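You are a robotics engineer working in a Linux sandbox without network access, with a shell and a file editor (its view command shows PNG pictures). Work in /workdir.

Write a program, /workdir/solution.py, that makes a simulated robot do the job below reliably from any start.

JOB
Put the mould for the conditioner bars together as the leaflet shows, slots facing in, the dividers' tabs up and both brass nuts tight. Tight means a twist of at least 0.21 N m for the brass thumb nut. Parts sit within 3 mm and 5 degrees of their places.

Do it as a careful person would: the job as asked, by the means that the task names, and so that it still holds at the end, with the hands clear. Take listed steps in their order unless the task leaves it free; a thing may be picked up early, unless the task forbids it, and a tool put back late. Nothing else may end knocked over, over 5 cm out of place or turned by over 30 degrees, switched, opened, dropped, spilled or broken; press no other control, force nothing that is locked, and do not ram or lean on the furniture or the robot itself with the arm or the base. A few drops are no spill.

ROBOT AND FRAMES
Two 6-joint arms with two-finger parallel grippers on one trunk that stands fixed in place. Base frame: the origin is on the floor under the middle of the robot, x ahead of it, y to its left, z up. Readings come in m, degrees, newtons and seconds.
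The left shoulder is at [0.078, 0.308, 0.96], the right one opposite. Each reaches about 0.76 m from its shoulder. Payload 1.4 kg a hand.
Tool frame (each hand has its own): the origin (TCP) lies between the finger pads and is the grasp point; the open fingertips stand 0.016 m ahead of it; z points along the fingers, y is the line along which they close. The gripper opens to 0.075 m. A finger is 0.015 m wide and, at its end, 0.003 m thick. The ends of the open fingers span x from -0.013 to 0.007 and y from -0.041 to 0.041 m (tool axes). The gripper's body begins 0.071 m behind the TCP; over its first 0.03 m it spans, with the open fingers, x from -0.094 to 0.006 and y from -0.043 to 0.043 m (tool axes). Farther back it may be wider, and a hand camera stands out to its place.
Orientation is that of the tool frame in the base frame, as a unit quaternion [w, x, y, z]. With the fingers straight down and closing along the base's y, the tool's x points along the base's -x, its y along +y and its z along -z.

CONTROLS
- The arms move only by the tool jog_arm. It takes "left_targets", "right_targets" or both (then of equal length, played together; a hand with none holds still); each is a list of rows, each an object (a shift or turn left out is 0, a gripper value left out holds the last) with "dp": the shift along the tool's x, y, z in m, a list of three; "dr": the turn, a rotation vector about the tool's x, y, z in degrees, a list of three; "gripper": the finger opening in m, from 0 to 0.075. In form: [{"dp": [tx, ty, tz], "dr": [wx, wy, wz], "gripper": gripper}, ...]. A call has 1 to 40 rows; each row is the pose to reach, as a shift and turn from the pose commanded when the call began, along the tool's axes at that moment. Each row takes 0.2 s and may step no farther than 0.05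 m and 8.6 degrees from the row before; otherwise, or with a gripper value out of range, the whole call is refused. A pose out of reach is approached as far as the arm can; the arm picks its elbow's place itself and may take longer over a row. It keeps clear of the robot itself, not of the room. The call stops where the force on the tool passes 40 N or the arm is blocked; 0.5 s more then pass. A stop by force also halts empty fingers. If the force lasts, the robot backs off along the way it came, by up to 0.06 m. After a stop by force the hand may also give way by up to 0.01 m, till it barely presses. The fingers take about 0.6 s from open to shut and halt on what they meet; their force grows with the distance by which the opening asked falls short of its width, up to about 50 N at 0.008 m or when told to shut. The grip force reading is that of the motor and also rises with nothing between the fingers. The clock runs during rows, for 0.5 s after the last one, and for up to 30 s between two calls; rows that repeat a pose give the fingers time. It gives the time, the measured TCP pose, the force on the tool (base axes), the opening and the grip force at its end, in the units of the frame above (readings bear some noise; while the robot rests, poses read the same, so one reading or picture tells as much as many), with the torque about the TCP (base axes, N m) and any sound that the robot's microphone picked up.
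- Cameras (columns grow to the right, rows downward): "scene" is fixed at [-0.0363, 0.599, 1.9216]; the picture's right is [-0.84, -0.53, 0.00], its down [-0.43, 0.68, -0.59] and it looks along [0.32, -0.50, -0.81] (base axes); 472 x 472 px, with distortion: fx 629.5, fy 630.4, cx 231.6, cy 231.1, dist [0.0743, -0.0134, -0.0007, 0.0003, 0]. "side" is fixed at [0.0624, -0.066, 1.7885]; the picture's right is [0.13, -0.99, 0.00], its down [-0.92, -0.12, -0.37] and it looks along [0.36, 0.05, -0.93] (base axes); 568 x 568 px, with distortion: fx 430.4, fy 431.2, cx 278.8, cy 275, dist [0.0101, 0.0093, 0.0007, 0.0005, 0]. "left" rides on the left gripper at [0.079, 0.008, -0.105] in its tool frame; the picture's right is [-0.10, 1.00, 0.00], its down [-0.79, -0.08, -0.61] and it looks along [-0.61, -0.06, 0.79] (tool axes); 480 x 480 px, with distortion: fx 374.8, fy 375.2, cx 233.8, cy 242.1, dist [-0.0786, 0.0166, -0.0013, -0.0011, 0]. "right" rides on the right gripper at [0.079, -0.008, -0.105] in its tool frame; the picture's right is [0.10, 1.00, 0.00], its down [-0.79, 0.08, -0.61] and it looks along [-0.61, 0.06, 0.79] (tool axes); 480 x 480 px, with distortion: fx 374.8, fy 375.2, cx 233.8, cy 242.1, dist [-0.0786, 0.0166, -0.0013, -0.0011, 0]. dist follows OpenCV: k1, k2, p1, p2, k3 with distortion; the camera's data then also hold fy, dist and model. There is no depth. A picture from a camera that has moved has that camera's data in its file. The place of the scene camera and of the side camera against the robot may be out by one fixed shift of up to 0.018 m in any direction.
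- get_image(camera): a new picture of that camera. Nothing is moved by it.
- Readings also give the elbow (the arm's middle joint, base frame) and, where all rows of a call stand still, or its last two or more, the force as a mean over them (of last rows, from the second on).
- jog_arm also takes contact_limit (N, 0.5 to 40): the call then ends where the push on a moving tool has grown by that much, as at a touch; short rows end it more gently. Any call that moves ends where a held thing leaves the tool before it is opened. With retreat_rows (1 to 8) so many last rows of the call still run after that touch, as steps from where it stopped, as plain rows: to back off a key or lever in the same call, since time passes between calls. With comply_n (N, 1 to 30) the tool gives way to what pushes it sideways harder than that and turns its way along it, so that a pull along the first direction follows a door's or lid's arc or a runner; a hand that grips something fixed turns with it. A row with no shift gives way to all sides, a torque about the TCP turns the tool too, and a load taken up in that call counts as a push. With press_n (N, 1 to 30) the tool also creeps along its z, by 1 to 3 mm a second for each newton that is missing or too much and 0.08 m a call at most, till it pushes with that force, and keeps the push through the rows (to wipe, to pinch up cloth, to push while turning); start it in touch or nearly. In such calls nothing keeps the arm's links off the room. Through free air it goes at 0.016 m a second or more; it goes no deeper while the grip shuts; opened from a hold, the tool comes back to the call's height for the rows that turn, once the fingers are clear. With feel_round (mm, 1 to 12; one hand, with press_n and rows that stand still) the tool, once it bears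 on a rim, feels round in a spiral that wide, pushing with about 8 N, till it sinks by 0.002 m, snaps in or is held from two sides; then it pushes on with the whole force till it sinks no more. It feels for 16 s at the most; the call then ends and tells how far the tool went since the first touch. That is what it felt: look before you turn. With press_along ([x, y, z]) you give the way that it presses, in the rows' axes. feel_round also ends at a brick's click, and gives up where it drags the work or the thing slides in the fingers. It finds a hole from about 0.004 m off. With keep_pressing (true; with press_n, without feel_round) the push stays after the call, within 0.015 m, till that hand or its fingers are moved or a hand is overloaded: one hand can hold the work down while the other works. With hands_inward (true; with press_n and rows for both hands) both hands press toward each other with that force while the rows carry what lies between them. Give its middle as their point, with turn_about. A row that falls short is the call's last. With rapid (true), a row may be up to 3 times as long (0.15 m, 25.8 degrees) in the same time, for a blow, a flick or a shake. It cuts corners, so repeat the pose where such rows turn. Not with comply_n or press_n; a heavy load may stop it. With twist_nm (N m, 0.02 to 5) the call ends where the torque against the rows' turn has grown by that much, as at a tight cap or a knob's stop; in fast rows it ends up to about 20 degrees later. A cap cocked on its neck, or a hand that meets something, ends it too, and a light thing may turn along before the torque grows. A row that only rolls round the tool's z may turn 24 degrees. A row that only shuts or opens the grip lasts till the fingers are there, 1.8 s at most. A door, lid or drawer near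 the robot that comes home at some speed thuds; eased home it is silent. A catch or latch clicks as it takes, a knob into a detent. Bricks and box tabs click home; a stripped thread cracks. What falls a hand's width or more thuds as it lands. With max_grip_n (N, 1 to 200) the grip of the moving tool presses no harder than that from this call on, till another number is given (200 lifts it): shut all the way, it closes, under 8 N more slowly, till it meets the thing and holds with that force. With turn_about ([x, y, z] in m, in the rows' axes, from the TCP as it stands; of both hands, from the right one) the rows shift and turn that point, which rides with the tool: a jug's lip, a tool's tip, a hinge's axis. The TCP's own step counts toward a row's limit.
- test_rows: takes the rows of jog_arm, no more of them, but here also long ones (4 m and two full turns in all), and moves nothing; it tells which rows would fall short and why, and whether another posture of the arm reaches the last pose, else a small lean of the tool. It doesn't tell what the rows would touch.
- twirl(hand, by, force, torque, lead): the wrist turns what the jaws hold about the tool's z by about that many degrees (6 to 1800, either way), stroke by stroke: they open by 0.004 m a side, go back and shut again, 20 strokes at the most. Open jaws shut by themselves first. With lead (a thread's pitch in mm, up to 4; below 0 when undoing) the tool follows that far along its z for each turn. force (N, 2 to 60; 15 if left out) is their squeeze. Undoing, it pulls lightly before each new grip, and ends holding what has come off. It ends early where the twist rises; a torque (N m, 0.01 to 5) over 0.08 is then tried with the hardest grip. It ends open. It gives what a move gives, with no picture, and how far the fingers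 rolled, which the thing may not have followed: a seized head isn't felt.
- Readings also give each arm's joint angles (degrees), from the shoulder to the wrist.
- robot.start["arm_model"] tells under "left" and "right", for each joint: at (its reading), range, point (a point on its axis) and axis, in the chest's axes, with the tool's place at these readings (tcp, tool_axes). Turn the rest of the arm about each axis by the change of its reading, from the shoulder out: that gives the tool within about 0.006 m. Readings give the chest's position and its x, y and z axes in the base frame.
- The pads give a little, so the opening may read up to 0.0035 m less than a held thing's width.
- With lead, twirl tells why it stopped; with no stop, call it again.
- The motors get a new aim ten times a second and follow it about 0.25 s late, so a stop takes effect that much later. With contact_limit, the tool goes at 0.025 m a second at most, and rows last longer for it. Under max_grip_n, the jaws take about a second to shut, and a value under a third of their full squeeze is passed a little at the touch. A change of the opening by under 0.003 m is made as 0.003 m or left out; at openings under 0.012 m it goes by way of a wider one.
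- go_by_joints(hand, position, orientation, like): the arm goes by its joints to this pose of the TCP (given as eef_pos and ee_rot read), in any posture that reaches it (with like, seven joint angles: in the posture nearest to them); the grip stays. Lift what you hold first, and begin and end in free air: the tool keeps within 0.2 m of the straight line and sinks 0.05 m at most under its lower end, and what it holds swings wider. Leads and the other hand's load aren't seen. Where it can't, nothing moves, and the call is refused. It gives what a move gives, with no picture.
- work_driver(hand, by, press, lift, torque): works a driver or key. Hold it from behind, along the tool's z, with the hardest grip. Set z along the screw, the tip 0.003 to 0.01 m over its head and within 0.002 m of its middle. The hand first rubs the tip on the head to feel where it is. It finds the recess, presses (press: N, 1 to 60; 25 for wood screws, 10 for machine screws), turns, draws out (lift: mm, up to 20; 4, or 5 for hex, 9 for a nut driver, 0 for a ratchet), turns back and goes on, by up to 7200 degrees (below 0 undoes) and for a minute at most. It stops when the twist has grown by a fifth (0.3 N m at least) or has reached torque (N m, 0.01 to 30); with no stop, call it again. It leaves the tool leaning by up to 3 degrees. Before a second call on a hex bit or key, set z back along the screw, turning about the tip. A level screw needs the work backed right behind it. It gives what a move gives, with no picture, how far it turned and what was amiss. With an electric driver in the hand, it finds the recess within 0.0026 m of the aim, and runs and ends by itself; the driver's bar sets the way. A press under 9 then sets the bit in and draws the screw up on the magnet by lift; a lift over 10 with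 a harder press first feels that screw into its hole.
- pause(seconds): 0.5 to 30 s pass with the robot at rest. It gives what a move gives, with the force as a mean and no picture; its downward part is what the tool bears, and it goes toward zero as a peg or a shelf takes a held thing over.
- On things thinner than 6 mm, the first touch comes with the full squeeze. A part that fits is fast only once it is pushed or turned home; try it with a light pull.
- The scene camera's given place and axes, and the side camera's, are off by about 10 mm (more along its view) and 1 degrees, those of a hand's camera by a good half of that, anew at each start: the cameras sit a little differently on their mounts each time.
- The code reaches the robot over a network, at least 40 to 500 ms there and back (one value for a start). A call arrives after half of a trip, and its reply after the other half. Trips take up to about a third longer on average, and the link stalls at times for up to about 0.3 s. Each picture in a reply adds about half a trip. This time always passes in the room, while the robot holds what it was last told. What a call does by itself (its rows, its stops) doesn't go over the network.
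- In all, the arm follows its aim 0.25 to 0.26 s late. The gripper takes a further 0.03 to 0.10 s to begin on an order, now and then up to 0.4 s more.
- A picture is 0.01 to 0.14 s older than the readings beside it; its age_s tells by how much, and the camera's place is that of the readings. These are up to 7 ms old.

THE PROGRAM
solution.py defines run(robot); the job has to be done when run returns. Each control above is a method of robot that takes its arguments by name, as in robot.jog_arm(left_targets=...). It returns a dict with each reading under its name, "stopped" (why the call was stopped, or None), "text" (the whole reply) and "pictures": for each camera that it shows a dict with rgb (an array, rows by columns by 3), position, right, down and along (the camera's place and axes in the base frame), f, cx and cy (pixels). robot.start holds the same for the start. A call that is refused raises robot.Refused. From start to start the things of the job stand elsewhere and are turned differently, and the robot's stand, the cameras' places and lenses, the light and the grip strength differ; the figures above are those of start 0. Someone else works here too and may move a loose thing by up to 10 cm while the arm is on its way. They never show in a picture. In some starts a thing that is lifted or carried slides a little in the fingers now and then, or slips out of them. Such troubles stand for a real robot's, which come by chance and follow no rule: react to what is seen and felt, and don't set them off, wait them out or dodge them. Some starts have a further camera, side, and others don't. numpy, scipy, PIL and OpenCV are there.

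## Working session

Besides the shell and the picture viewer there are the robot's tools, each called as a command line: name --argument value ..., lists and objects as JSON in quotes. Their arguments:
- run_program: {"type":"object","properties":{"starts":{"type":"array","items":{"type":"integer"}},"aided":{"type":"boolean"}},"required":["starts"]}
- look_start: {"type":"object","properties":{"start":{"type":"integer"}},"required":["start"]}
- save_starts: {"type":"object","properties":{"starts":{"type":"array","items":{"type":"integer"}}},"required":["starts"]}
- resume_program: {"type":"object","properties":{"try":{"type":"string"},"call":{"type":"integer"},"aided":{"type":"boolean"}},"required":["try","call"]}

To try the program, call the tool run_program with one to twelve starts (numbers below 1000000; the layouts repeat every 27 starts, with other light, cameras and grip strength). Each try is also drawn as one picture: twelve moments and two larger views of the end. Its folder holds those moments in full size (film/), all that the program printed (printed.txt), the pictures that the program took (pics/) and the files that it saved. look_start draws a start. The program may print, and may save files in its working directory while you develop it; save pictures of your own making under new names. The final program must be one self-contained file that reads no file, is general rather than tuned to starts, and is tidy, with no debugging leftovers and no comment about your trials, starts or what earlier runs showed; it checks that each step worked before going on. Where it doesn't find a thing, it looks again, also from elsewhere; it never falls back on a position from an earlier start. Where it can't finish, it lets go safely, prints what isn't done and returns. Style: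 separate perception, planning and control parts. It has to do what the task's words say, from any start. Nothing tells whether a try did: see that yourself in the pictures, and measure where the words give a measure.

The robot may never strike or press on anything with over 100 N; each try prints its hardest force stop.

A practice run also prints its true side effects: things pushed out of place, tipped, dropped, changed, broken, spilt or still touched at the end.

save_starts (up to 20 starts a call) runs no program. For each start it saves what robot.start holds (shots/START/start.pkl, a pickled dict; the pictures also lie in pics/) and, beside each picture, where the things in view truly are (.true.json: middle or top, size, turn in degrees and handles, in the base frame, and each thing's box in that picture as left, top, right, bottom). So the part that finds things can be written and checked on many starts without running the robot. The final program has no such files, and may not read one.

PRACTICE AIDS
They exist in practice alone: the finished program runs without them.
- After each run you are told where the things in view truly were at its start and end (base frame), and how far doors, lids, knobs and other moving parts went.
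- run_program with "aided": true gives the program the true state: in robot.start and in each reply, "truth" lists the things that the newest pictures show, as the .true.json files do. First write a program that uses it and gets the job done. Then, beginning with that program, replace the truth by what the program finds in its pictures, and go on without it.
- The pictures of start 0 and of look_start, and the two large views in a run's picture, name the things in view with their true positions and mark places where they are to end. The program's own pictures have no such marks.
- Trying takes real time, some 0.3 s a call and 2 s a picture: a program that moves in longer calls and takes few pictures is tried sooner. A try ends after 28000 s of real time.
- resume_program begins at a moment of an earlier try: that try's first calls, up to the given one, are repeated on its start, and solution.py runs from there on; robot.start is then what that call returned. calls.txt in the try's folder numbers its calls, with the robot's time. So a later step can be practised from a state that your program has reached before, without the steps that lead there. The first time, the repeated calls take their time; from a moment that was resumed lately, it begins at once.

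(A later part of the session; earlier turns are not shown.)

```bash
cd /workdir && sed -n 1925,2030p solution.py && sed -n 3295,3413p solution.py && awk 'length > 120' solution.py | wc -l && grep -n "open(\|imwrite\|truth\|np.save\|pickle" solution.py
```

```text
    for (eye, hold), (other_eye, other_hold) in ((first, second), (second, first)):
        points = carry(inverse(other_hold.grasp.tool) @ hold.grasp.tool,
                       hand_points(eye, hold.opening, coarse=True))
        gaps += [shape.depth(carry(inverse(frame), points)).min()
                 for shape, frame in hand_pieces(other_eye, other_hold.opening)]
    return min(gaps)


class Route:
    """The cost that remains, from each state, till a part is in one of some seats.

    At first only the direct ways count. Further grasps to begin with may be given;
    one that a hand has now comes last.
    """

    def __init__(self, arms, obstacles, shape, seats, further=()):
        self.arms, self.obstacles, self.shape = arms, obstacles, shape
        self.grasps = GRASPS[shape] + list(further)
        self.seated = seating_holds(arms, obstacles, shape, seats, self.grasps, LEAVING)
        self.options = np.array([self.seated.costs.min(0)] + [[np.inf] * len(self.seated.states)] * 2)
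        self.takeable = np.array([0 if grasp.leeway == 0 else np.inf for _, grasp in self.seated.states])

    @property
    def remaining(self):
        return self.options.min(0)

    def add_regrasps(self, table):
        """Lets the part also be put down and taken anew, or handed over."""
        frames = free_rests(self.shape, STOPOVERS[self.shape], self.obstacles, table)
        self.resting = Holds(self.arms, self.obstacles, frames, self.grasps,
                             TAKING if self.shape is NUT else TAKING[:1], rise=0.01)
        self.meeting, self.handovers = self._handovers()
        all_round = (self.shape is NUT) & (abs(frames[:, 2, 2]) > 0.9)
        for _ in range(6):
            onward = self.remaining + self.takeable
            takes = (self.resting.costs + onward).min(1)
            takes = np.where(all_round, takes.reshape(-1, SPINS).min(1).repeat(SPINS), takes)
            self.via_rest = self.resting.costs + REGRASP_COST + takes[:, None]
            self.via_hand = self.handovers + onward
            self.options[1:] = self.via_rest.min(0, initial=np.inf), self.via_hand.min(1)

    def _handovers(self):
        """The holds in the air, and the cost of each handover from one state to another."""
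        count = len(self.grasps)
        handovers = np.full((2 * count, 2 * count), np.inf)
        if self.shape is NUT:
            return None, handovers
        meeting = Holds(self.arms, self.obstacles, meeting_places(self.shape, self.obstacles),
                        self.grasps, TAKING[:1], facing=True)
        for left in range(count):
            live = np.flatnonzero(np.isfinite(meeting.costs[:, left]))
            costs = (meeting.costs[live, left, None] + meeting.costs[live, count:]).min(0, initial=np.inf)
            for right in count + np.flatnonzero(np.isfinite(costs)):
                pair = [(self.arms[hand].eye, meeting.hold(0, state))
                        for hand, state in zip(HANDS, (left, right))]
                if pair[0][1].grasp.tool[:3, 2] @ pair[1][1].grasp.tool[:3, 2] < 0.3:
                    gap = gap_between(*pair)
                    if gap > 7 * MM:
                        handovers[left, right] = handovers[right, left] = (
                            HANDOVER_COST + costs[right - count] + 3 * np.exp(-gap / (8 * MM)))
        return meeting, handovers

    def best_take(self, frame, obstacles, failures):
        """The cost and the hold of the best way to take a part that rests at a pose.

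        failures counts how often each state, and each hand, has been tried in vain.
        """
        holds = taking_holds(self.arms, obstacles, self.shape, frame, self.grasps)
        totals = holds.costs + self.remaining + [1.5 * failures[state] + max(failures[state[0]] - 1, 0)
                                                 for state in holds.states]
        place, state = np.unravel_index(totals.argmin(), totals.shape)
        return totals[place, state], holds.hold(place, state)

    def held_state(self, hand):
        return self.seated.states.index((hand, self.grasps[-1]))

    def best_move(self, state):
        """What to do next from a state: "seat" or "rest" with its hold, or "pass" with both."""
        option = self.options[:, state].argmin()
        if option == 0:
            return "seat", self.seated.hold(self.seated.costs[:, state].argmin(), state)
        if option == 1:
            return "rest", self.resting.hold(self.via_rest[:, state].argmin(), state)
        taker = self.via_hand[state].argmin()
        place = (self.meeting.costs[:, state] + self.meeting.costs[:, taker]).argmin()
        return "pass", (self.meeting.hold(place, state), self.meeting.hold(place, taker))


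# ======================================================================================
# Planning: pushing a part that can't be taken where it lies
# ======================================================================================

PUSH_STEP = 0.01


def pushers(height, breadth):
    """The parted fingers behind a part that they push along x; the origin is under its rear edge."""
    family = []
    for pitch, side in itertools.product(range(-48, 49, 8), (1, -1)):
        tips = np.array([-12 * MM - height * max(np.tan(pitch * DEG), 0), 0,
                         min(3 * MM, height / 4) + 7 * MM * abs(np.sin(pitch * DEG))])
        family += grasp_family([tips / MM], [side * Y], [-Z], [side * pitch], [0], min(breadth / 2 / MM, 60))
    return family


def pushes_along(arms, obstacles, firm, table, shape, frame, bearing):
                    raise Trouble(f"a {shape.name} wasn't found")
            elif self.site is None or not close_to(self.site, self.estimate.where(cell.base), 25, 12):
                self.site_base()
            else:
                self.take(shape)
        raise Trouble(f"the {shape.name} gets no nearer to its place")

    def carrier(self):
        return next((arm for arm in self.cell.arms.values() if arm.load), None)

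    def route(self, shape, without=None, further=()):
        seats = self.estimate.where(self.cell.base) @ self.cell.free_seats(shape)
        return Route(self.estimate.arms, self.cell.obstacles(without), shape, seats, further)

    def take(self, shape):
        """Picks up the part of a shape that is easiest to bring to a free seat.

        Where none can be taken, one is pushed; the last resort is a grasp with less room about it.
        """
        cell = self.cell
        bodies = [body for body in cell.loose(shape) if body.parent is cell.base][:1] or cell.loose(shape)
        route, cost, hold, body = self.easiest(bodies)
        if np.isinf(route.remaining).all():
            self.site = None
            raise Trouble(f"the place of the {shape.name} is out of reach")
        if np.isinf(cost):
            if self.shift_part(route, bodies):
                return
            _, cost, hold, body = self.easiest(bodies, CRAMPED[shape])
            if np.isinf(cost):
                raise Lost(body, "can't be taken where it is")
        self.failures.update([(hold.hand, hold.grasp), hold.hand])
        self.fumbles = 0
        self.handling.pick(body, hold)
        self.failures[hold.hand, hold.grasp] -= 1
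        self.failures["left"] = self.failures["right"] = 0

    def easiest(self, bodies, further=()):
        """The route for some like parts, the least cost along it, and the hold and part that begin it."""
        route = self.route(bodies[0].shape, bodies[0] if len(bodies) == 1 else None, further)
        for regrasps in (False, True):
            if regrasps:
                route.add_regrasps(self.cell.table)
            cost, hold, body = min((route.best_take(self.estimate.where(body), self.cell.obstacles(body),
                                                    self.failures) + (body,) for body in bodies),
                                   key=lambda option: option[0])
            if cost < REGRASP_COST + 4:
                break
        return route, cost, hold, body

    def shift_part(self, route, bodies):
        """Pushes one of some parts to where it can be taken; tells whether there was a way."""
        cell = self.cell
        for body in (body for body in bodies if body.parent is None):
            nuts = [nut for nut in cell.loose(NUT) if body.shape is not NUT]
            firm = cell.obstacles(body, *nuts)
            push = plan_push(self.estimate.arms, cell.obstacles(body), firm, cell.table, body.shape,
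                             self.estimate.where(body), lambda frame: route.best_take(frame, firm, self.failures)[0])
            if push:
                self.handling.push(body, *push)
                return True
        return False

    def held_route(self, arm):
        """The route for the part in a hand, and its state there."""
        held = replace(arm.grasp, tool=inverse(arm.load.frame), cost=0.0, swings=False, leeway=1.0)
        route = self.route(arm.load.shape, further=[held])
        return route, route.held_state(arm.hand)

    def leave(self, arm):
        """Takes the part in a hand to its seat or, where this grasp won't do, on to another grasp."""
        route, state = self.held_route(arm)
        if self.fumbles > 2:
            route.options[0, state] = np.inf
        if np.isinf(route.remaining[state]):
            route.add_regrasps(self.cell.table)
        self.fumbles += 1
        if np.isinf(route.remaining[state]) or self.fumbles > 5:
            self.let_go()
            raise Trouble("a part had to be put down")
        move, hold = route.best_move(state)
        if move == "rest":
            self.handling.put_down(arm, hold)
        elif move == "pass":
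            self.handling.hand_over(arm, *hold)
        elif arm.load.shape is NUT:
            Insertion(self.handling, arm, hold).start_nut()
        else:
            Insertion(self.handling, arm, hold).seat_part()
        self.fumbles = 0

    def let_go(self):
        """Sets down what a hand still holds, in any way that it can rest."""
        arm = self.carrier()
        if arm is None:
            return
        body, obstacles = arm.load, self.cell.obstacles()
        held = replace(arm.grasp, tool=inverse(body.frame), leeway=1.0)
        rotations = [rotation for group in RESTS[body.shape] for rotation in group]
        holds = Holds(self.estimate.arms, obstacles,
                      free_rests(body.shape, rotations, obstacles, self.cell.table), [held], TAKING[:1])
        state = HANDS.index(arm.hand)
        if not np.isfinite(holds.costs[:, state]).any():
            raise Trouble(f"there is no place to put the {body.shape.name} down")
        self.handling.put_down(arm, holds.hold(holds.costs[:, state].argmin(), state), by_sight=False)

    def park(self):
        for arm in self.cell.arms.values():
            self.cell.park(arm)

    def report(self):
        undone = [f"{len(self.cell.free_seats(shape))} x {shape.name} not in place"
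                  for shape in SEATS if len(self.cell.free_seats(shape))]
        undone += ["a nut not tight" for nut in self.cell.seated(NUT) if not nut.tight]
        print("Not done: " + ", ".join(undone) + "." if undone else "The mould is assembled.")


def run(robot):
    Job(robot).run()
0
```

```bash
cd /workdir && cp solution.py v/solution_032.py && rm -rf v/src_032 && cp -r src v/src_032
```

```text
(no output)
```

run_program --starts '[84,88,66,67,68,69,70,71,72,73,74,75]' --aided false

```text
start 84: the program ran to its end; ended at 2943 s after 1339 calls; force stops 0; side effects: none; picture: runs/032_start84/film.png
truly, at the start (base frame, m): mould base middle [0.598, -0.169, 0.787], turned -102.0 degrees; slotted side middle [0.663, 0.175, 0.775], turned -86.0 degrees; end wall middle [0.636, -0.413, 0.771], turned -87.0 degrees; clamp bar middle [0.418, 0.031, 0.754], turned 100.0 degrees; slotted side middle [0.598, 0.17, 0.775], turned -86.0 degrees; end wall middle [0.639, -0.483, 0.771], turned -87.0 degrees; clamp bar middle [0.47, 0.134, 0.757], turned 90.0 degrees; pink divider middle [0.489, -0.379, 0.783], turned -87.0 degrees; pink divider middle [0.491, -0.429, 0.783], turned -87.0 degrees; pink divider middle [0.494, -0.479, 0.783], turned -87.0 degrees; pink divider middle [0.496, -0.529, 0.783], turned -87.0 degrees; pink divider middle [0.498, -0.579, 0.783], turned -87.0 degrees; brass thumb nut middle [0.555, 0.257, 0.758], turned -98.0 degrees; brass thumb nut middle [0.738, 0.219, 0.75], turned 21.0 degrees; parts board middle [0.554, -0.477, 0.751], turned -87.0 degrees; folded teal t-shirt middle [0.604, 0.546, 0.769], turned -89.0 degrees
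truly, at the end (base frame, m): mould base middle [0.474, -0.169, 0.787], turned -50.0 degrees; slotted side middle [0.447, -0.192, 0.787], turned 130.0 degrees; end wall middle [0.426, -0.112, 0.792], turned -51.0 degrees; clamp bar middle [0.409, -0.091, 0.815], turned 130.0 degrees; slotted side middle [0.502, -0.147, 0.787], turned -50.0 degrees; end wall middle [0.523, -0.228, 0.792], turned -51.0 degrees; clamp bar middle [0.539, -0.247, 0.816], turned 133.0 degrees; pink divider middle [0.459, -0.151, 0.804], turned -51.0 degrees; pink divider middle [0.49, -0.188, 0.804], turned -51.0 degrees; pink divider middle [0.474, -0.17, 0.804], turned -51.0 degrees; pink divider middle [0.505, -0.206, 0.804], turned -51.0 degrees; pink divider middle [0.443, -0.133, 0.804], turned -51.0 degrees; brass thumb nut middle [0.409, -0.091, 0.835], turned -145.0 degrees; brass thumb nut middle [0.54, -0.248, 0.839], turned 149.0 degrees; parts board middle [0.554, -0.477, 0.751], turned -87.0 degrees; folded teal t-shirt middle [0.604, 0.546, 0.769], turned -89.0 degrees
Trying again: the base isn't where it was.
Trying again: the side can't be made out in the fingers.
Trying again: the side can't be made out in the fingers.
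Trying again: the nut wasn't gripped squarely.
Trying again: the right arm was stopped.
Trying again: the base isn't where it was.
Trying again: the base wasn't found.
Trying again: the base wasn't found.
Trying again: the base wasn't found.
Trying again: the base wasn't found.
Trying again: the base wasn't found.
Trying again: the base wasn't found.
Trying again: the base wasn't found.
Trying again: the base wasn't found.
Trying again: the base wasn't found.
Trying again: the base wasn't found.
Giving up: the base wasn't found.
Not done: a nut not tight.

start 88: the program ran to its end; ended at 2084 s after 813 calls; force stops 0; side effects: none; picture: runs/032_start88/film.png
truly, at the start (base frame, m): mould base middle [0.611, -0.107, 0.787], turned -154.0 degrees; slotted side middle [0.708, 0.183, 0.775], turned -89.0 degrees; end wall middle [0.695, -0.365, 0.771], turned -96.0 degrees; clamp bar middle [0.45, 0.281, 0.754], turned 92.0 degrees; slotted side middle [0.651, 0.164, 0.775], turned 79.0 degrees; end wall middle [0.687, -0.435, 0.771], turned -96.0 degrees; clamp bar middle [0.563, 0.304, 0.754], turned -155.0 degrees; pink divider middle [0.555, -0.31, 0.783], turned -96.0 degrees; pink divider middle [0.55, -0.36, 0.783], turned -96.0 degrees; pink divider middle [0.544, -0.41, 0.783], turned -96.0 degrees; pink divider middle [0.539, -0.459, 0.783], turned -96.0 degrees; pink divider middle [0.534, -0.509, 0.783], turned -96.0 degrees; brass thumb nut middle [0.528, 0.16, 0.758], turned -63.0 degrees; brass thumb nut middle [0.748, 0.119, 0.758], turned 50.0 degrees; parts board middle [0.593, 0.18, 0.744], turned -89.0 degrees; parts board middle [0.604, -0.416, 0.751], turned -96.0 degrees
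truly, at the end (base frame, m): mould base middle [0.506, -0.115, 0.787], turned -91.0 degrees; slotted side middle [0.722, 0.185, 0.766], turned -96.0 degrees; end wall middle [0.695, -0.365, 0.771], turned -96.0 degrees; clamp bar middle [0.45, 0.281, 0.754], turned 92.0 degrees; slotted side middle [0.566, 0.124, 0.775], turned -153.0 degrees; end wall middle [0.687, -0.435, 0.771], turned -96.0 degrees; clamp bar middle [0.563, 0.304, 0.754], turned -155.0 degrees; pink divider middle [0.555, -0.31, 0.783], turned -96.0 degrees; pink divider middle [0.55, -0.36, 0.783], turned -96.0 degrees; pink divider middle [0.544, -0.41, 0.783], turned -96.0 degrees; pink divider middle [0.539, -0.459, 0.783], turned -96.0 degrees; pink divider middle [0.534, -0.509, 0.783], turned -96.0 degrees; brass thumb nut middle [0.528, 0.16, 0.758], turned -63.0 degrees; brass thumb nut middle [0.745, 0.119, 0.76], turned 51.0 degrees; parts board middle [0.604, -0.416, 0.751], turned -96.0 degrees; folded teal t-shirt middle [0.653, 0.596, 0.769], turned -89.0 degrees
Trying again: the side can't be made out in the fingers.
Trying again: the side won't go into its place.
Trying again: the side has slid in the fingers.
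Trying again: the side has slid in the fingers.
Trying again: the side has slid in the fingers.
Trying again: the side can't be made out in the fingers.
Trying again: the side didn't stay where it was put.
Trying again: the side isn't where it was.
Trying again: the side isn't where it was.
Trying again: the side isn't where it was.
Trying again: the side isn't where it was.
Trying again: the side isn't where it was.
Trying again: the side can't be taken where it is.
Giving up: the side has slid in the fingers.
Not done: 2 x side not in place, 2 x end wall not in place, 5 x divider not in place, 2 x clamp bar not in place, 2 x nut not in place.

start 66: the program ran to its end; ended at 1316 s after 523 calls; force stops 0; side effects: none; picture: runs/032_start66/film.png
truly, at the start (base frame, m): mould base middle [0.438, -0.019, 0.787], turned 33.0 degrees; slotted side middle [0.571, 0.288, 0.775], turned -87.0 degrees; end wall middle [0.545, -0.283, 0.771], turned -99.0 degrees; clamp bar middle [0.37, 0.419, 0.754], turned -57.0 degrees; slotted side middle [0.396, 0.283, 0.775], turned 179.0 degrees; end wall middle [0.534, -0.352, 0.771], turned -99.0 degrees; clamp bar middle [0.412, 0.2, 0.757], turned 171.0 degrees; pink divider middle [0.409, -0.22, 0.783], turned -99.0 degrees; pink divider middle [0.401, -0.269, 0.783], turned -99.0 degrees; pink divider middle [0.393, -0.319, 0.783], turned -99.0 degrees; pink divider middle [0.385, -0.368, 0.783], turned -99.0 degrees; pink divider middle [0.377, -0.417, 0.783], turned -99.0 degrees; brass thumb nut middle [0.61, 0.298, 0.758], turned 98.0 degrees; brass thumb nut middle [0.336, 0.152, 0.758], turned -14.0 degrees; parts board middle [0.456, 0.281, 0.744], turned -87.0 degrees; parts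 board middle [0.452, -0.328, 0.751], turned -99.0 degrees
truly, at the end (base frame, m): mould base middle [0.405, -0.007, 0.787], turned 63.0 degrees; slotted side middle [0.437, -0.023, 0.787], turned -118.0 degrees; end wall middle [0.44, 0.061, 0.792], turned -117.0 degrees; clamp bar middle [0.452, 0.084, 0.815], turned -117.0 degrees; slotted side middle [0.373, 0.01, 0.787], turned 63.0 degrees; end wall middle [0.37, -0.073, 0.792], turned -117.0 degrees; clamp bar middle [0.358, -0.096, 0.815], turned -116.0 degrees; pink divider middle [0.427, 0.037, 0.804], turned -117.0 degrees; pink divider middle [0.405, -0.006, 0.804], turned -117.0 degrees; pink divider middle [0.382, -0.049, 0.804], turned -117.0 degrees; pink divider middle [0.394, -0.027, 0.804], turned -117.0 degrees; pink divider middle [0.416, 0.015, 0.804], turned -117.0 degrees; brass thumb nut middle [0.358, -0.097, 0.835], turned 3.0 degrees; brass thumb nut middle [0.452, 0.084, 0.835], turned -21.0 degrees; parts board middle [0.45, -0.325, 0.751], turned -100.0 degrees; parts board middle [0.456, 0.281, 0.744], turned -87.0 degrees
Trying again: the nut isn't where it was.
The mould is assembled.

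start 67: the program ran to its end; ended at 1504 s after 608 calls; force stops 0; side effects: none; picture: runs/032_start67/film.png
truly, at the start (base frame, m): mould base middle [0.457, -0.065, 0.787], turned 26.0 degrees; slotted side middle [0.617, 0.197, 0.751], turned -84.0 degrees; end wall middle [0.516, -0.316, 0.771], turned -77.0 degrees; clamp bar middle [0.401, 0.33, 0.757], turned -100.0 degrees; slotted side middle [0.47, 0.227, 0.775], turned -94.0 degrees; end wall middle [0.532, -0.385, 0.771], turned -77.0 degrees; clamp bar middle [0.352, 0.25, 0.757], turned -94.0 degrees; pink divider middle [0.366, -0.309, 0.783], turned -77.0 degrees; pink divider middle [0.377, -0.358, 0.783], turned -77.0 degrees; pink divider middle [0.388, -0.407, 0.783], turned -77.0 degrees; pink divider middle [0.399, -0.456, 0.783], turned -77.0 degrees; pink divider middle [0.41, -0.504, 0.783], turned -77.0 degrees; brass thumb nut middle [0.35, 0.083, 0.75], turned -143.0 degrees; brass thumb nut middle [0.512, 0.134, 0.758], turned -148.0 degrees; parts board middle [0.42, 0.23, 0.744], turned -94.0 degrees; parts board middle [0.446, -0.394, 0.751], turned -77.0 degrees
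truly, at the end (base frame, m): mould base middle [0.445, -0.136, 0.787], turned -3.0 degrees; slotted side middle [0.443, -0.172, 0.787], turned 177.0 degrees; end wall middle [0.369, -0.133, 0.792], turned -3.0 degrees; clamp bar middle [0.342, -0.131, 0.815], turned 177.0 degrees; slotted side middle [0.446, -0.1, 0.787], turned -3.0 degrees; end wall middle [0.52, -0.14, 0.792], turned -2.0 degrees; clamp bar middle [0.546, -0.141, 0.815], turned 180.0 degrees; pink divider middle [0.396, -0.134, 0.804], turned -3.0 degrees; pink divider middle [0.444, -0.136, 0.804], turned -3.0 degrees; pink divider middle [0.492, -0.138, 0.804], turned -2.0 degrees; pink divider middle [0.421, -0.135, 0.804], turned -3.0 degrees; pink divider middle [0.468, -0.137, 0.804], turned -3.0 degrees; brass thumb nut middle [0.343, -0.131, 0.835], turned -119.0 degrees; brass thumb nut middle [0.547, -0.141, 0.835], turned -9.0 degrees; parts board middle [0.446, -0.394, 0.751], turned -77.0 degrees; folded teal t-shirt middle [0.504, 0.646, 0.769], turned -89.0 degrees
The mould is assembled.

start 68: the program ran to its end; ended at 2755 s after 1229 calls; force stops 0; side effects: none; picture: runs/032_start68/film.png
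truly, at the start (base frame, m): mould base middle [0.518, -0.226, 0.787], turned -179.0 degrees; slotted side middle [0.671, 0.087, 0.775], turned 107.0 degrees; end wall middle [0.633, -0.469, 0.771], turned -94.0 degrees; clamp bar middle [0.479, 0.213, 0.754], turned 67.0 degrees; slotted side middle [0.396, 0.132, 0.755], turned 92.0 degrees; end wall middle [0.629, -0.539, 0.771], turned -94.0 degrees; clamp bar middle [0.428, -0.06, 0.754], turned 11.0 degrees; pink divider middle [0.491, -0.42, 0.783], turned -94.0 degrees; pink divider middle [0.488, -0.47, 0.783], turned -94.0 degrees; pink divider middle [0.485, -0.52, 0.783], turned -94.0 degrees; pink divider middle [0.482, -0.57, 0.783], turned -94.0 degrees; pink divider middle [0.479, -0.62, 0.783], turned -94.0 degrees; brass thumb nut middle [0.557, -0.017, 0.758], turned 147.0 degrees; brass thumb nut middle [0.507, 0.043, 0.758], turned 150.0 degrees; parts board middle [0.546, 0.07, 0.744], turned -91.0 degrees; parts board middle [0.545, -0.524, 0.751], turned -94.0 degrees
truly, at the end (base frame, m): mould base middle [0.507, -0.222, 0.787], turned -88.0 degrees; slotted side middle [0.471, -0.224, 0.787], turned 92.0 degrees; end wall middle [0.509, -0.298, 0.792], turned -88.0 degrees; clamp bar middle [0.503, -0.122, 0.815], turned 93.0 degrees; slotted side middle [0.543, -0.221, 0.787], turned 92.0 degrees; end wall middle [0.504, -0.147, 0.792], turned -88.0 degrees; clamp bar middle [0.511, -0.323, 0.815], turned -88.0 degrees; pink divider middle [0.507, -0.246, 0.804], turned -88.0 degrees; pink divider middle [0.505, -0.199, 0.804], turned -88.0 degrees; pink divider middle [0.508, -0.27, 0.804], turned -88.0 degrees; pink divider middle [0.506, -0.223, 0.804], turned -88.0 degrees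; pink divider middle [0.505, -0.174, 0.804], turned -87.0 degrees; brass thumb nut middle [0.503, -0.121, 0.835], turned -143.0 degrees; brass thumb nut middle [0.51, -0.324, 0.835], turned 162.0 degrees; parts board middle [0.545, -0.523, 0.751], turned -94.0 degrees; folded teal t-shirt middle [0.604, 0.496, 0.769], turned -89.0 degrees
Trying again: the fingers don't get round the nut.
Trying again: the fingers don't get round the nut.
Trying again: the base isn't where it was.
Trying again: the base wasn't found.
Trying again: the base wasn't found.
Trying again: the base wasn't found.
Trying again: the base wasn't found.
Trying again: the base wasn't found.
Trying again: the base wasn't found.
Trying again: the base wasn't found.
Trying again: the base wasn't found.
Trying again: the base wasn't found.
Trying again: the base wasn't found.
Giving up: the base wasn't found.
Not done: a nut not tight.

start 69: the program ran to its end; ended at 1270 s after 565 calls; force stops 0; side effects: none; picture: runs/032_start69/film.png
truly, at the start (base frame, m): mould base middle [0.577, -0.079, 0.787], turned 91.0 degrees; slotted side middle [0.723, 0.224, 0.775], turned 91.0 degrees; end wall middle [0.668, -0.326, 0.771], turned -91.0 degrees; clamp bar middle [0.52, 0.343, 0.754], turned 175.0 degrees; slotted side middle [0.637, 0.206, 0.775], turned -91.0 degrees; end wall middle [0.667, -0.396, 0.771], turned -91.0 degrees; clamp bar middle [0.5, 0.131, 0.757], turned 1.0 degrees; pink divider middle [0.523, -0.285, 0.783], turned -91.0 degrees; pink divider middle [0.523, -0.335, 0.783], turned -91.0 degrees; pink divider middle [0.522, -0.385, 0.783], turned -91.0 degrees; pink divider middle [0.522, -0.435, 0.783], turned -91.0 degrees; pink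 divider middle [0.521, -0.485, 0.783], turned -91.0 degrees; brass thumb nut middle [0.442, 0.152, 0.758], turned -135.0 degrees; brass thumb nut middle [0.588, 0.138, 0.758], turned -19.0 degrees; parts board middle [0.587, 0.207, 0.744], turned -91.0 degrees; parts board middle [0.582, -0.385, 0.751], turned -91.0 degrees
truly, at the end (base frame, m): mould base middle [0.511, -0.073, 0.787], turned 98.0 degrees; slotted side middle [0.547, -0.068, 0.787], turned -82.0 degrees; end wall middle [0.521, -0.147, 0.792], turned -82.0 degrees; clamp bar middle [0.497, 0.029, 0.815], turned 99.0 degrees; slotted side middle [0.475, -0.078, 0.787], turned 98.0 degrees; end wall middle [0.5, 0.002, 0.792], turned -82.0 degrees; clamp bar middle [0.525, -0.174, 0.815], turned 99.0 degrees; pink divider middle [0.517, -0.121, 0.804], turned -82.0 degrees; pink divider middle [0.51, -0.073, 0.804], turned -82.0 degrees; pink divider middle [0.504, -0.026, 0.804], turned -82.0 degrees; pink divider middle [0.514, -0.097, 0.804], turned -82.0 degrees; pink divider middle [0.507, -0.049, 0.804], turned -82.0 degrees; brass thumb nut middle [0.525, -0.174, 0.835], turned -147.0 degrees; brass thumb nut middle [0.497, 0.028, 0.835], turned -27.0 degrees; parts board middle [0.582, -0.386, 0.751], turned -91.0 degrees; folded teal t-shirt middle [0.653, 0.646, 0.769], turned -89.0 degrees
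The mould is assembled.

start 70: the program ran to its end; ended at 1444 s after 591 calls; force stops 0; side effects: none; picture: runs/032_start70/film.png
truly, at the start (base frame, m): mould base middle [0.521, -0.027, 0.787], turned -175.0 degrees; slotted side middle [0.627, 0.362, 0.775], turned -110.0 degrees; end wall middle [0.605, -0.276, 0.771], turned -92.0 degrees; clamp bar middle [0.379, 0.145, 0.754], turned 163.0 degrees; slotted side middle [0.542, 0.264, 0.775], turned -85.0 degrees; end wall middle [0.603, -0.346, 0.771], turned -92.0 degrees; clamp bar middle [0.486, 0.255, 0.757], turned -159.0 degrees; pink divider middle [0.461, -0.232, 0.783], turned -92.0 degrees; pink divider middle [0.46, -0.282, 0.783], turned -92.0 degrees; pink divider middle [0.458, -0.332, 0.783], turned -92.0 degrees; pink divider middle [0.457, -0.382, 0.783], turned -92.0 degrees; pink divider middle [0.456, -0.432, 0.783], turned -92.0 degrees; brass thumb nut middle [0.344, 0.319, 0.758], turned -25.0 degrees; brass thumb nut middle [0.475, 0.134, 0.758], turned -50.0 degrees; parts board middle [0.518, -0.334, 0.751], turned -92.0 degrees; parts board middle [0.492, 0.259, 0.744], turned -85.0 degrees
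truly, at the end (base frame, m): mould base middle [0.471, -0.067, 0.787], turned 129.0 degrees; slotted side middle [0.443, -0.09, 0.787], turned 129.0 degrees; end wall middle [0.519, -0.125, 0.792], turned -51.0 degrees; clamp bar middle [0.535, -0.145, 0.815], turned 132.0 degrees; slotted side middle [0.498, -0.044, 0.787], turned -51.0 degrees; end wall middle [0.423, -0.008, 0.792], turned -50.0 degrees; clamp bar middle [0.406, 0.013, 0.815], turned 130.0 degrees; pink divider middle [0.456, -0.048, 0.804], turned -50.0 degrees; pink divider middle [0.486, -0.085, 0.804], turned -50.0 degrees; pink divider middle [0.471, -0.067, 0.804], turned -50.0 degrees; pink divider middle [0.44, -0.03, 0.804], turned -50.0 degrees; pink divider middle [0.501, -0.104, 0.804], turned -50.0 degrees; brass thumb nut middle [0.406, 0.012, 0.835], turned 51.0 degrees; brass thumb nut middle [0.535, -0.146, 0.835], turned -30.0 degrees; parts board middle [0.514, -0.342, 0.751], turned -90.0 degrees; parts board middle [0.492, 0.259, 0.744], turned -85.0 degrees
Trying again: the side slipped out of the fingers.
Trying again: the divider isn't where it was.
Trying again: the divider isn't where it was.
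Trying again: the divider has moved.
The mould is assembled.

start 71: the program ran to its end; ended at 1334 s after 542 calls; force stops 0; side effects: none; picture: runs/032_start71/film.png
truly, at the start (base frame, m): mould base middle [0.508, -0.166, 0.787], turned -154.0 degrees; slotted side middle [0.613, 0.154, 0.775], turned -91.0 degrees; end wall middle [0.571, -0.384, 0.771], turned -91.0 degrees; clamp bar middle [0.35, 0.084, 0.757], turned 24.0 degrees; slotted side middle [0.537, 0.245, 0.775], turned 88.0 degrees; end wall middle [0.571, -0.454, 0.771], turned -91.0 degrees; clamp bar middle [0.453, 0.122, 0.757], turned 17.0 degrees; pink divider middle [0.427, -0.343, 0.783], turned -91.0 degrees; pink divider middle [0.426, -0.393, 0.783], turned -91.0 degrees; pink divider middle [0.426, -0.443, 0.783], turned -91.0 degrees; pink divider middle [0.425, -0.493, 0.783], turned -91.0 degrees; pink divider middle [0.425, -0.543, 0.783], turned -91.0 degrees; brass thumb nut middle [0.661, 0.056, 0.752], turned 12.0 degrees; brass thumb nut middle [0.693, 0.157, 0.75], turned -13.0 degrees; parts board middle [0.498, 0.156, 0.744], turned -91.0 degrees; parts board middle [0.486, -0.444, 0.751], turned -91.0 degrees
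truly, at the end (base frame, m): mould base middle [0.458, -0.129, 0.787], turned -96.0 degrees; slotted side middle [0.494, -0.133, 0.787], turned -96.0 degrees; end wall middle [0.45, -0.204, 0.792], turned -96.0 degrees; clamp bar middle [0.447, -0.23, 0.815], turned -96.0 degrees; slotted side middle [0.422, -0.125, 0.787], turned 84.0 degrees; end wall middle [0.467, -0.054, 0.792], turned -96.0 degrees; clamp bar middle [0.469, -0.028, 0.815], turned 85.0 degrees; pink divider middle [0.455, -0.153, 0.804], turned -96.0 degrees; pink divider middle [0.461, -0.105, 0.804], turned -96.0 degrees; pink divider middle [0.463, -0.081, 0.804], turned -96.0 degrees; pink divider middle [0.452, -0.177, 0.804], turned -96.0 degrees; pink divider middle [0.458, -0.129, 0.804], turned -96.0 degrees; brass thumb nut middle [0.447, -0.23, 0.835], turned -156.0 degrees; brass thumb nut middle [0.47, -0.027, 0.835], turned -19.0 degrees; parts board middle [0.486, -0.443, 0.751], turned -91.0 degrees; folded teal t-shirt middle [0.554, 0.546, 0.769], turned -89.0 degrees
Trying again: the nut didn't stay where it was put.
The mould is assembled.

start 72: the program ran to its end; ended at 1524 s after 588 calls; force stops 0; side effects: none; picture: runs/032_start72/film.png
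truly, at the start (base frame, m): mould base middle [0.555, -0.012, 0.787], turned 161.0 degrees; slotted side middle [0.671, 0.367, 0.775], turned -87.0 degrees; end wall middle [0.639, -0.308, 0.771], turned -100.0 degrees; clamp bar middle [0.481, 0.414, 0.757], turned -106.0 degrees; slotted side middle [0.595, 0.275, 0.775], turned -90.0 degrees; end wall middle [0.627, -0.377, 0.771], turned -100.0 degrees; clamp bar middle [0.384, 0.281, 0.754], turned -155.0 degrees; pink divider middle [0.503, -0.244, 0.783], turned -100.0 degrees; pink divider middle [0.494, -0.293, 0.783], turned -100.0 degrees; pink divider middle [0.486, -0.342, 0.783], turned -100.0 degrees; pink divider middle [0.477, -0.392, 0.783], turned -100.0 degrees; pink divider middle [0.469, -0.441, 0.783], turned -100.0 degrees; brass thumb nut middle [0.437, 0.123, 0.754], turned 177.0 degrees; brass thumb nut middle [0.505, 0.169, 0.758], turned 22.0 degrees; parts board middle [0.545, -0.353, 0.751], turned -100.0 degrees; parts board middle [0.545, 0.275, 0.744], turned -90.0 degrees
truly, at the end (base frame, m): mould base middle [0.48, -0.051, 0.787], turned 108.0 degrees; slotted side middle [0.514, -0.04, 0.787], turned -72.0 degrees; end wall middle [0.457, 0.02, 0.792], turned -72.0 degrees; clamp bar middle [0.512, -0.148, 0.815], turned -72.0 degrees; slotted side middle [0.446, -0.063, 0.787], turned 108.0 degrees; end wall middle [0.504, -0.123, 0.792], turned -72.0 degrees; clamp bar middle [0.448, 0.046, 0.815], turned -71.0 degrees; pink divider middle [0.48, -0.051, 0.804], turned -72.0 degrees; pink divider middle [0.465, -0.006, 0.804], turned -72.0 degrees; pink divider middle [0.488, -0.074, 0.804], turned -72.0 degrees; pink divider middle [0.473, -0.029, 0.804], turned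 -72.0 degrees; pink divider middle [0.495, -0.097, 0.804], turned -72.0 degrees; brass thumb nut middle [0.512, -0.148, 0.835], turned -85.0 degrees; brass thumb nut middle [0.449, 0.046, 0.835], turned 118.0 degrees; parts board middle [0.545, -0.352, 0.751], turned -100.0 degrees; parts board middle [0.545, 0.275, 0.744], turned -90.0 degrees
The mould is assembled.

start 73: the program ran to its end; ended at 1427 s after 614 calls; force stops 0; side effects: none; picture: runs/032_start73/film.png
truly, at the start (base frame, m): mould base middle [0.524, -0.166, 0.787], turned 144.0 degrees; slotted side middle [0.663, 0.21, 0.775], turned -73.0 degrees; end wall middle [0.632, -0.399, 0.771], turned -84.0 degrees; clamp bar middle [0.41, 0.267, 0.754], turned -82.0 degrees; slotted side middle [0.56, 0.195, 0.775], turned 89.0 degrees; end wall middle [0.639, -0.469, 0.771], turned -84.0 degrees; clamp bar middle [0.419, 0.144, 0.757], turned -123.0 degrees; pink divider middle [0.483, -0.375, 0.783], turned -84.0 degrees; pink divider middle [0.488, -0.425, 0.783], turned -84.0 degrees; pink divider middle [0.494, -0.474, 0.783], turned -84.0 degrees; pink divider middle [0.499, -0.524, 0.783], turned -84.0 degrees; pink divider middle [0.504, -0.574, 0.783], turned -84.0 degrees; brass thumb nut middle [0.469, 0.047, 0.758], turned 143.0 degrees; brass thumb nut middle [0.496, 0.264, 0.758], turned 43.0 degrees; parts board middle [0.547, 0.138, 0.744], turned -87.0 degrees; parts board middle [0.553, -0.468, 0.751], turned -84.0 degrees
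truly, at the end (base frame, m): mould base middle [0.503, -0.186, 0.787], turned 106.0 degrees; slotted side middle [0.538, -0.176, 0.787], turned -75.0 degrees; end wall middle [0.484, -0.113, 0.792], turned -74.0 degrees; clamp bar middle [0.476, -0.087, 0.815], turned 106.0 degrees; slotted side middle [0.469, -0.196, 0.787], turned 106.0 degrees; end wall middle [0.523, -0.258, 0.792], turned -74.0 degrees; clamp bar middle [0.53, -0.285, 0.815], turned 106.0 degrees; pink divider middle [0.503, -0.186, 0.804], turned -74.0 degrees; pink divider middle [0.49, -0.14, 0.804], turned -74.0 degrees; pink divider middle [0.516, -0.232, 0.804], turned -74.0 degrees; pink divider middle [0.497, -0.163, 0.804], turned -74.0 degrees; pink divider middle [0.51, -0.209, 0.804], turned -74.0 degrees; brass thumb nut middle [0.531, -0.284, 0.835], turned 129.0 degrees; brass thumb nut middle [0.476, -0.088, 0.835], turned -89.0 degrees; parts board middle [0.553, -0.468, 0.751], turned -84.0 degrees; folded teal t-shirt middle [0.604, 0.546, 0.769], turned -89.0 degrees
The mould is assembled.

start 74: the program ran to its end; ended at 1276 s after 477 calls; force stops 0; side effects: none; picture: runs/032_start74/film.png
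truly, at the start (base frame, m): mould base middle [0.465, -0.021, 0.787], turned 83.0 degrees; slotted side middle [0.626, 0.385, 0.775], turned 95.0 degrees; end wall middle [0.563, -0.256, 0.771], turned -85.0 degrees; clamp bar middle [0.466, 0.398, 0.757], turned 70.0 degrees; slotted side middle [0.58, 0.366, 0.775], turned 98.0 degrees; end wall middle [0.569, -0.325, 0.771], turned -85.0 degrees; clamp bar middle [0.352, 0.297, 0.754], turned 143.0 degrees; pink divider middle [0.415, -0.229, 0.783], turned -85.0 degrees; pink divider middle [0.419, -0.278, 0.783], turned -85.0 degrees; pink divider middle [0.424, -0.328, 0.783], turned -85.0 degrees; pink divider middle [0.428, -0.378, 0.783], turned -85.0 degrees; pink divider middle [0.433, -0.428, 0.783], turned -85.0 degrees; brass thumb nut middle [0.357, 0.162, 0.752], turned -71.0 degrees; brass thumb nut middle [0.424, 0.173, 0.758], turned 24.0 degrees; parts board middle [0.483, -0.323, 0.751], turned -85.0 degrees; parts board middle [0.509, 0.304, 0.744], turned -85.0 degrees
truly, at the end (base frame, m): mould base middle [0.465, -0.021, 0.787], turned 83.0 degrees; slotted side middle [0.501, -0.025, 0.787], turned -97.0 degrees; end wall middle [0.456, -0.096, 0.792], turned -97.0 degrees; clamp bar middle [0.477, 0.081, 0.815], turned 83.0 degrees; slotted side middle [0.429, -0.016, 0.787], turned 83.0 degrees; end wall middle [0.474, 0.054, 0.792], turned -97.0 degrees; clamp bar middle [0.453, -0.123, 0.815], turned 84.0 degrees; pink divider middle [0.462, -0.044, 0.804], turned -97.0 degrees; pink divider middle [0.459, -0.068, 0.804], turned -97.0 degrees; pink divider middle [0.47, 0.028, 0.804], turned -97.0 degrees; pink divider middle [0.464, -0.021, 0.804], turned -97.0 degrees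; pink divider middle [0.467, 0.004, 0.804], turned -97.0 degrees; brass thumb nut middle [0.453, -0.122, 0.835], turned 11.0 degrees; brass thumb nut middle [0.477, 0.08, 0.835], turned 13.0 degrees; parts board middle [0.483, -0.323, 0.751], turned -85.0 degrees; parts board middle [0.51, 0.304, 0.744], turned -85.0 degrees
Trying again: the side has slid in the fingers.
Trying again: the clamp bar isn't where it was.
Trying again: the nut didn't stay where it was put.
The mould is assembled.

start 75: the program ran to its end; ended at 867 s after 206 calls; force stops 0; side effects: none; picture: runs/032_start75/film.png
truly, at the start (base frame, m): mould base middle [0.51, -0.174, 0.787], turned 80.0 degrees; slotted side middle [0.605, 0.181, 0.775], turned -101.0 degrees; end wall middle [0.63, -0.45, 0.771], turned -93.0 degrees; clamp bar middle [0.404, 0.262, 0.754], turned -37.0 degrees; slotted side middle [0.668, 0.128, 0.775], turned -93.0 degrees; end wall middle [0.626, -0.52, 0.771], turned -93.0 degrees; clamp bar middle [0.413, 0.129, 0.757], turned -116.0 degrees; pink divider middle [0.487, -0.403, 0.783], turned -93.0 degrees; pink divider middle [0.485, -0.453, 0.783], turned -93.0 degrees; pink divider middle [0.482, -0.503, 0.783], turned -93.0 degrees; pink divider middle [0.48, -0.553, 0.783], turned -93.0 degrees; pink divider middle [0.477, -0.603, 0.783], turned -93.0 degrees; brass thumb nut middle [0.53, 0.215, 0.758], turned 98.0 degrees; brass thumb nut middle [0.529, 0.077, 0.758], turned 98.0 degrees; parts board middle [0.542, -0.506, 0.751], turned -93.0 degrees; folded teal t-shirt middle [0.604, 0.546, 0.769], turned -89.0 degrees
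truly, at the end (base frame, m): mould base middle [0.484, -0.162, 0.787], turned 92.0 degrees; slotted side middle [0.448, -0.163, 0.788], turned 92.0 degrees; end wall middle [0.63, -0.45, 0.771], turned -93.0 degrees; clamp bar middle [0.404, 0.262, 0.754], turned -37.0 degrees; slotted side middle [0.711, 0.123, 0.747], turned -90.0 degrees; end wall middle [0.626, -0.52, 0.771], turned -93.0 degrees; clamp bar middle [0.413, 0.13, 0.757], turned -116.0 degrees; pink divider middle [0.487, -0.403, 0.783], turned -93.0 degrees; pink divider middle [0.485, -0.453, 0.783], turned -93.0 degrees; pink divider middle [0.482, -0.503, 0.783], turned -93.0 degrees; pink divider middle [0.48, -0.553, 0.783], turned -93.0 degrees; pink divider middle [0.477, -0.603, 0.783], turned -93.0 degrees; brass thumb nut middle [0.53, 0.215, 0.758], turned 98.0 degrees; brass thumb nut middle [0.53, 0.077, 0.758], turned 98.0 degrees; parts board middle [0.542, -0.506, 0.751], turned -93.0 degrees; folded teal t-shirt middle [0.604, 0.546, 0.769], turned -89.0 degrees
Trying again: the side has slid in the fingers.
Trying again: the side isn't where it was.
Trying again: the side can't be taken where it is.
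Trying again: the side can't be taken where it is.
Trying again: the side can't be taken where it is.
Trying again: the side can't be taken where it is.
Trying again: the side can't be taken where it is.
Trying again: the side can't be taken where it is.
Trying again: the side can't be taken where it is.
Trying again: the side can't be taken where it is.
Trying again: the side can't be taken where it is.
Trying again: the side can't be taken where it is.
Trying again: the side can't be taken where it is.
Giving up: the side can't be taken where it is.
Not done: 1 x side not in place, 2 x end wall not in place, 5 x divider not in place, 2 x clamp bar not in place, 2 x nut not in place.
```

```bash
cd /workdir && ls runs | tail -14 && nproc
```

```text
031_start64
031_start65
032_start66
032_start67
032_start68
032_start69
032_start70
032_start71
032_start72
032_start73
032_start74
032_start75
032_start84
032_start88
2
```

```bash
cd /workdir && cmp solution.py v/solution_032.py && echo "solution.py is the version last run"; for s in 84 68 88 75; do echo "== $s"; ls runs/032_start$s; grep -n "twirl" runs/032_start$s/calls.txt | tail -4 | cut -c1-260; done
```

```text
solution.py is the version last run
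== 84
calls.txt
film
film.png
pics
printed.txt
solution.py
== 68
calls.txt
film
film.png
pics
printed.txt
solution.py
== 88
calls.txt
film
film.png
pics
printed.txt
solution.py
== 75
calls.txt
film
film.png
pics
printed.txt
solution.py
```

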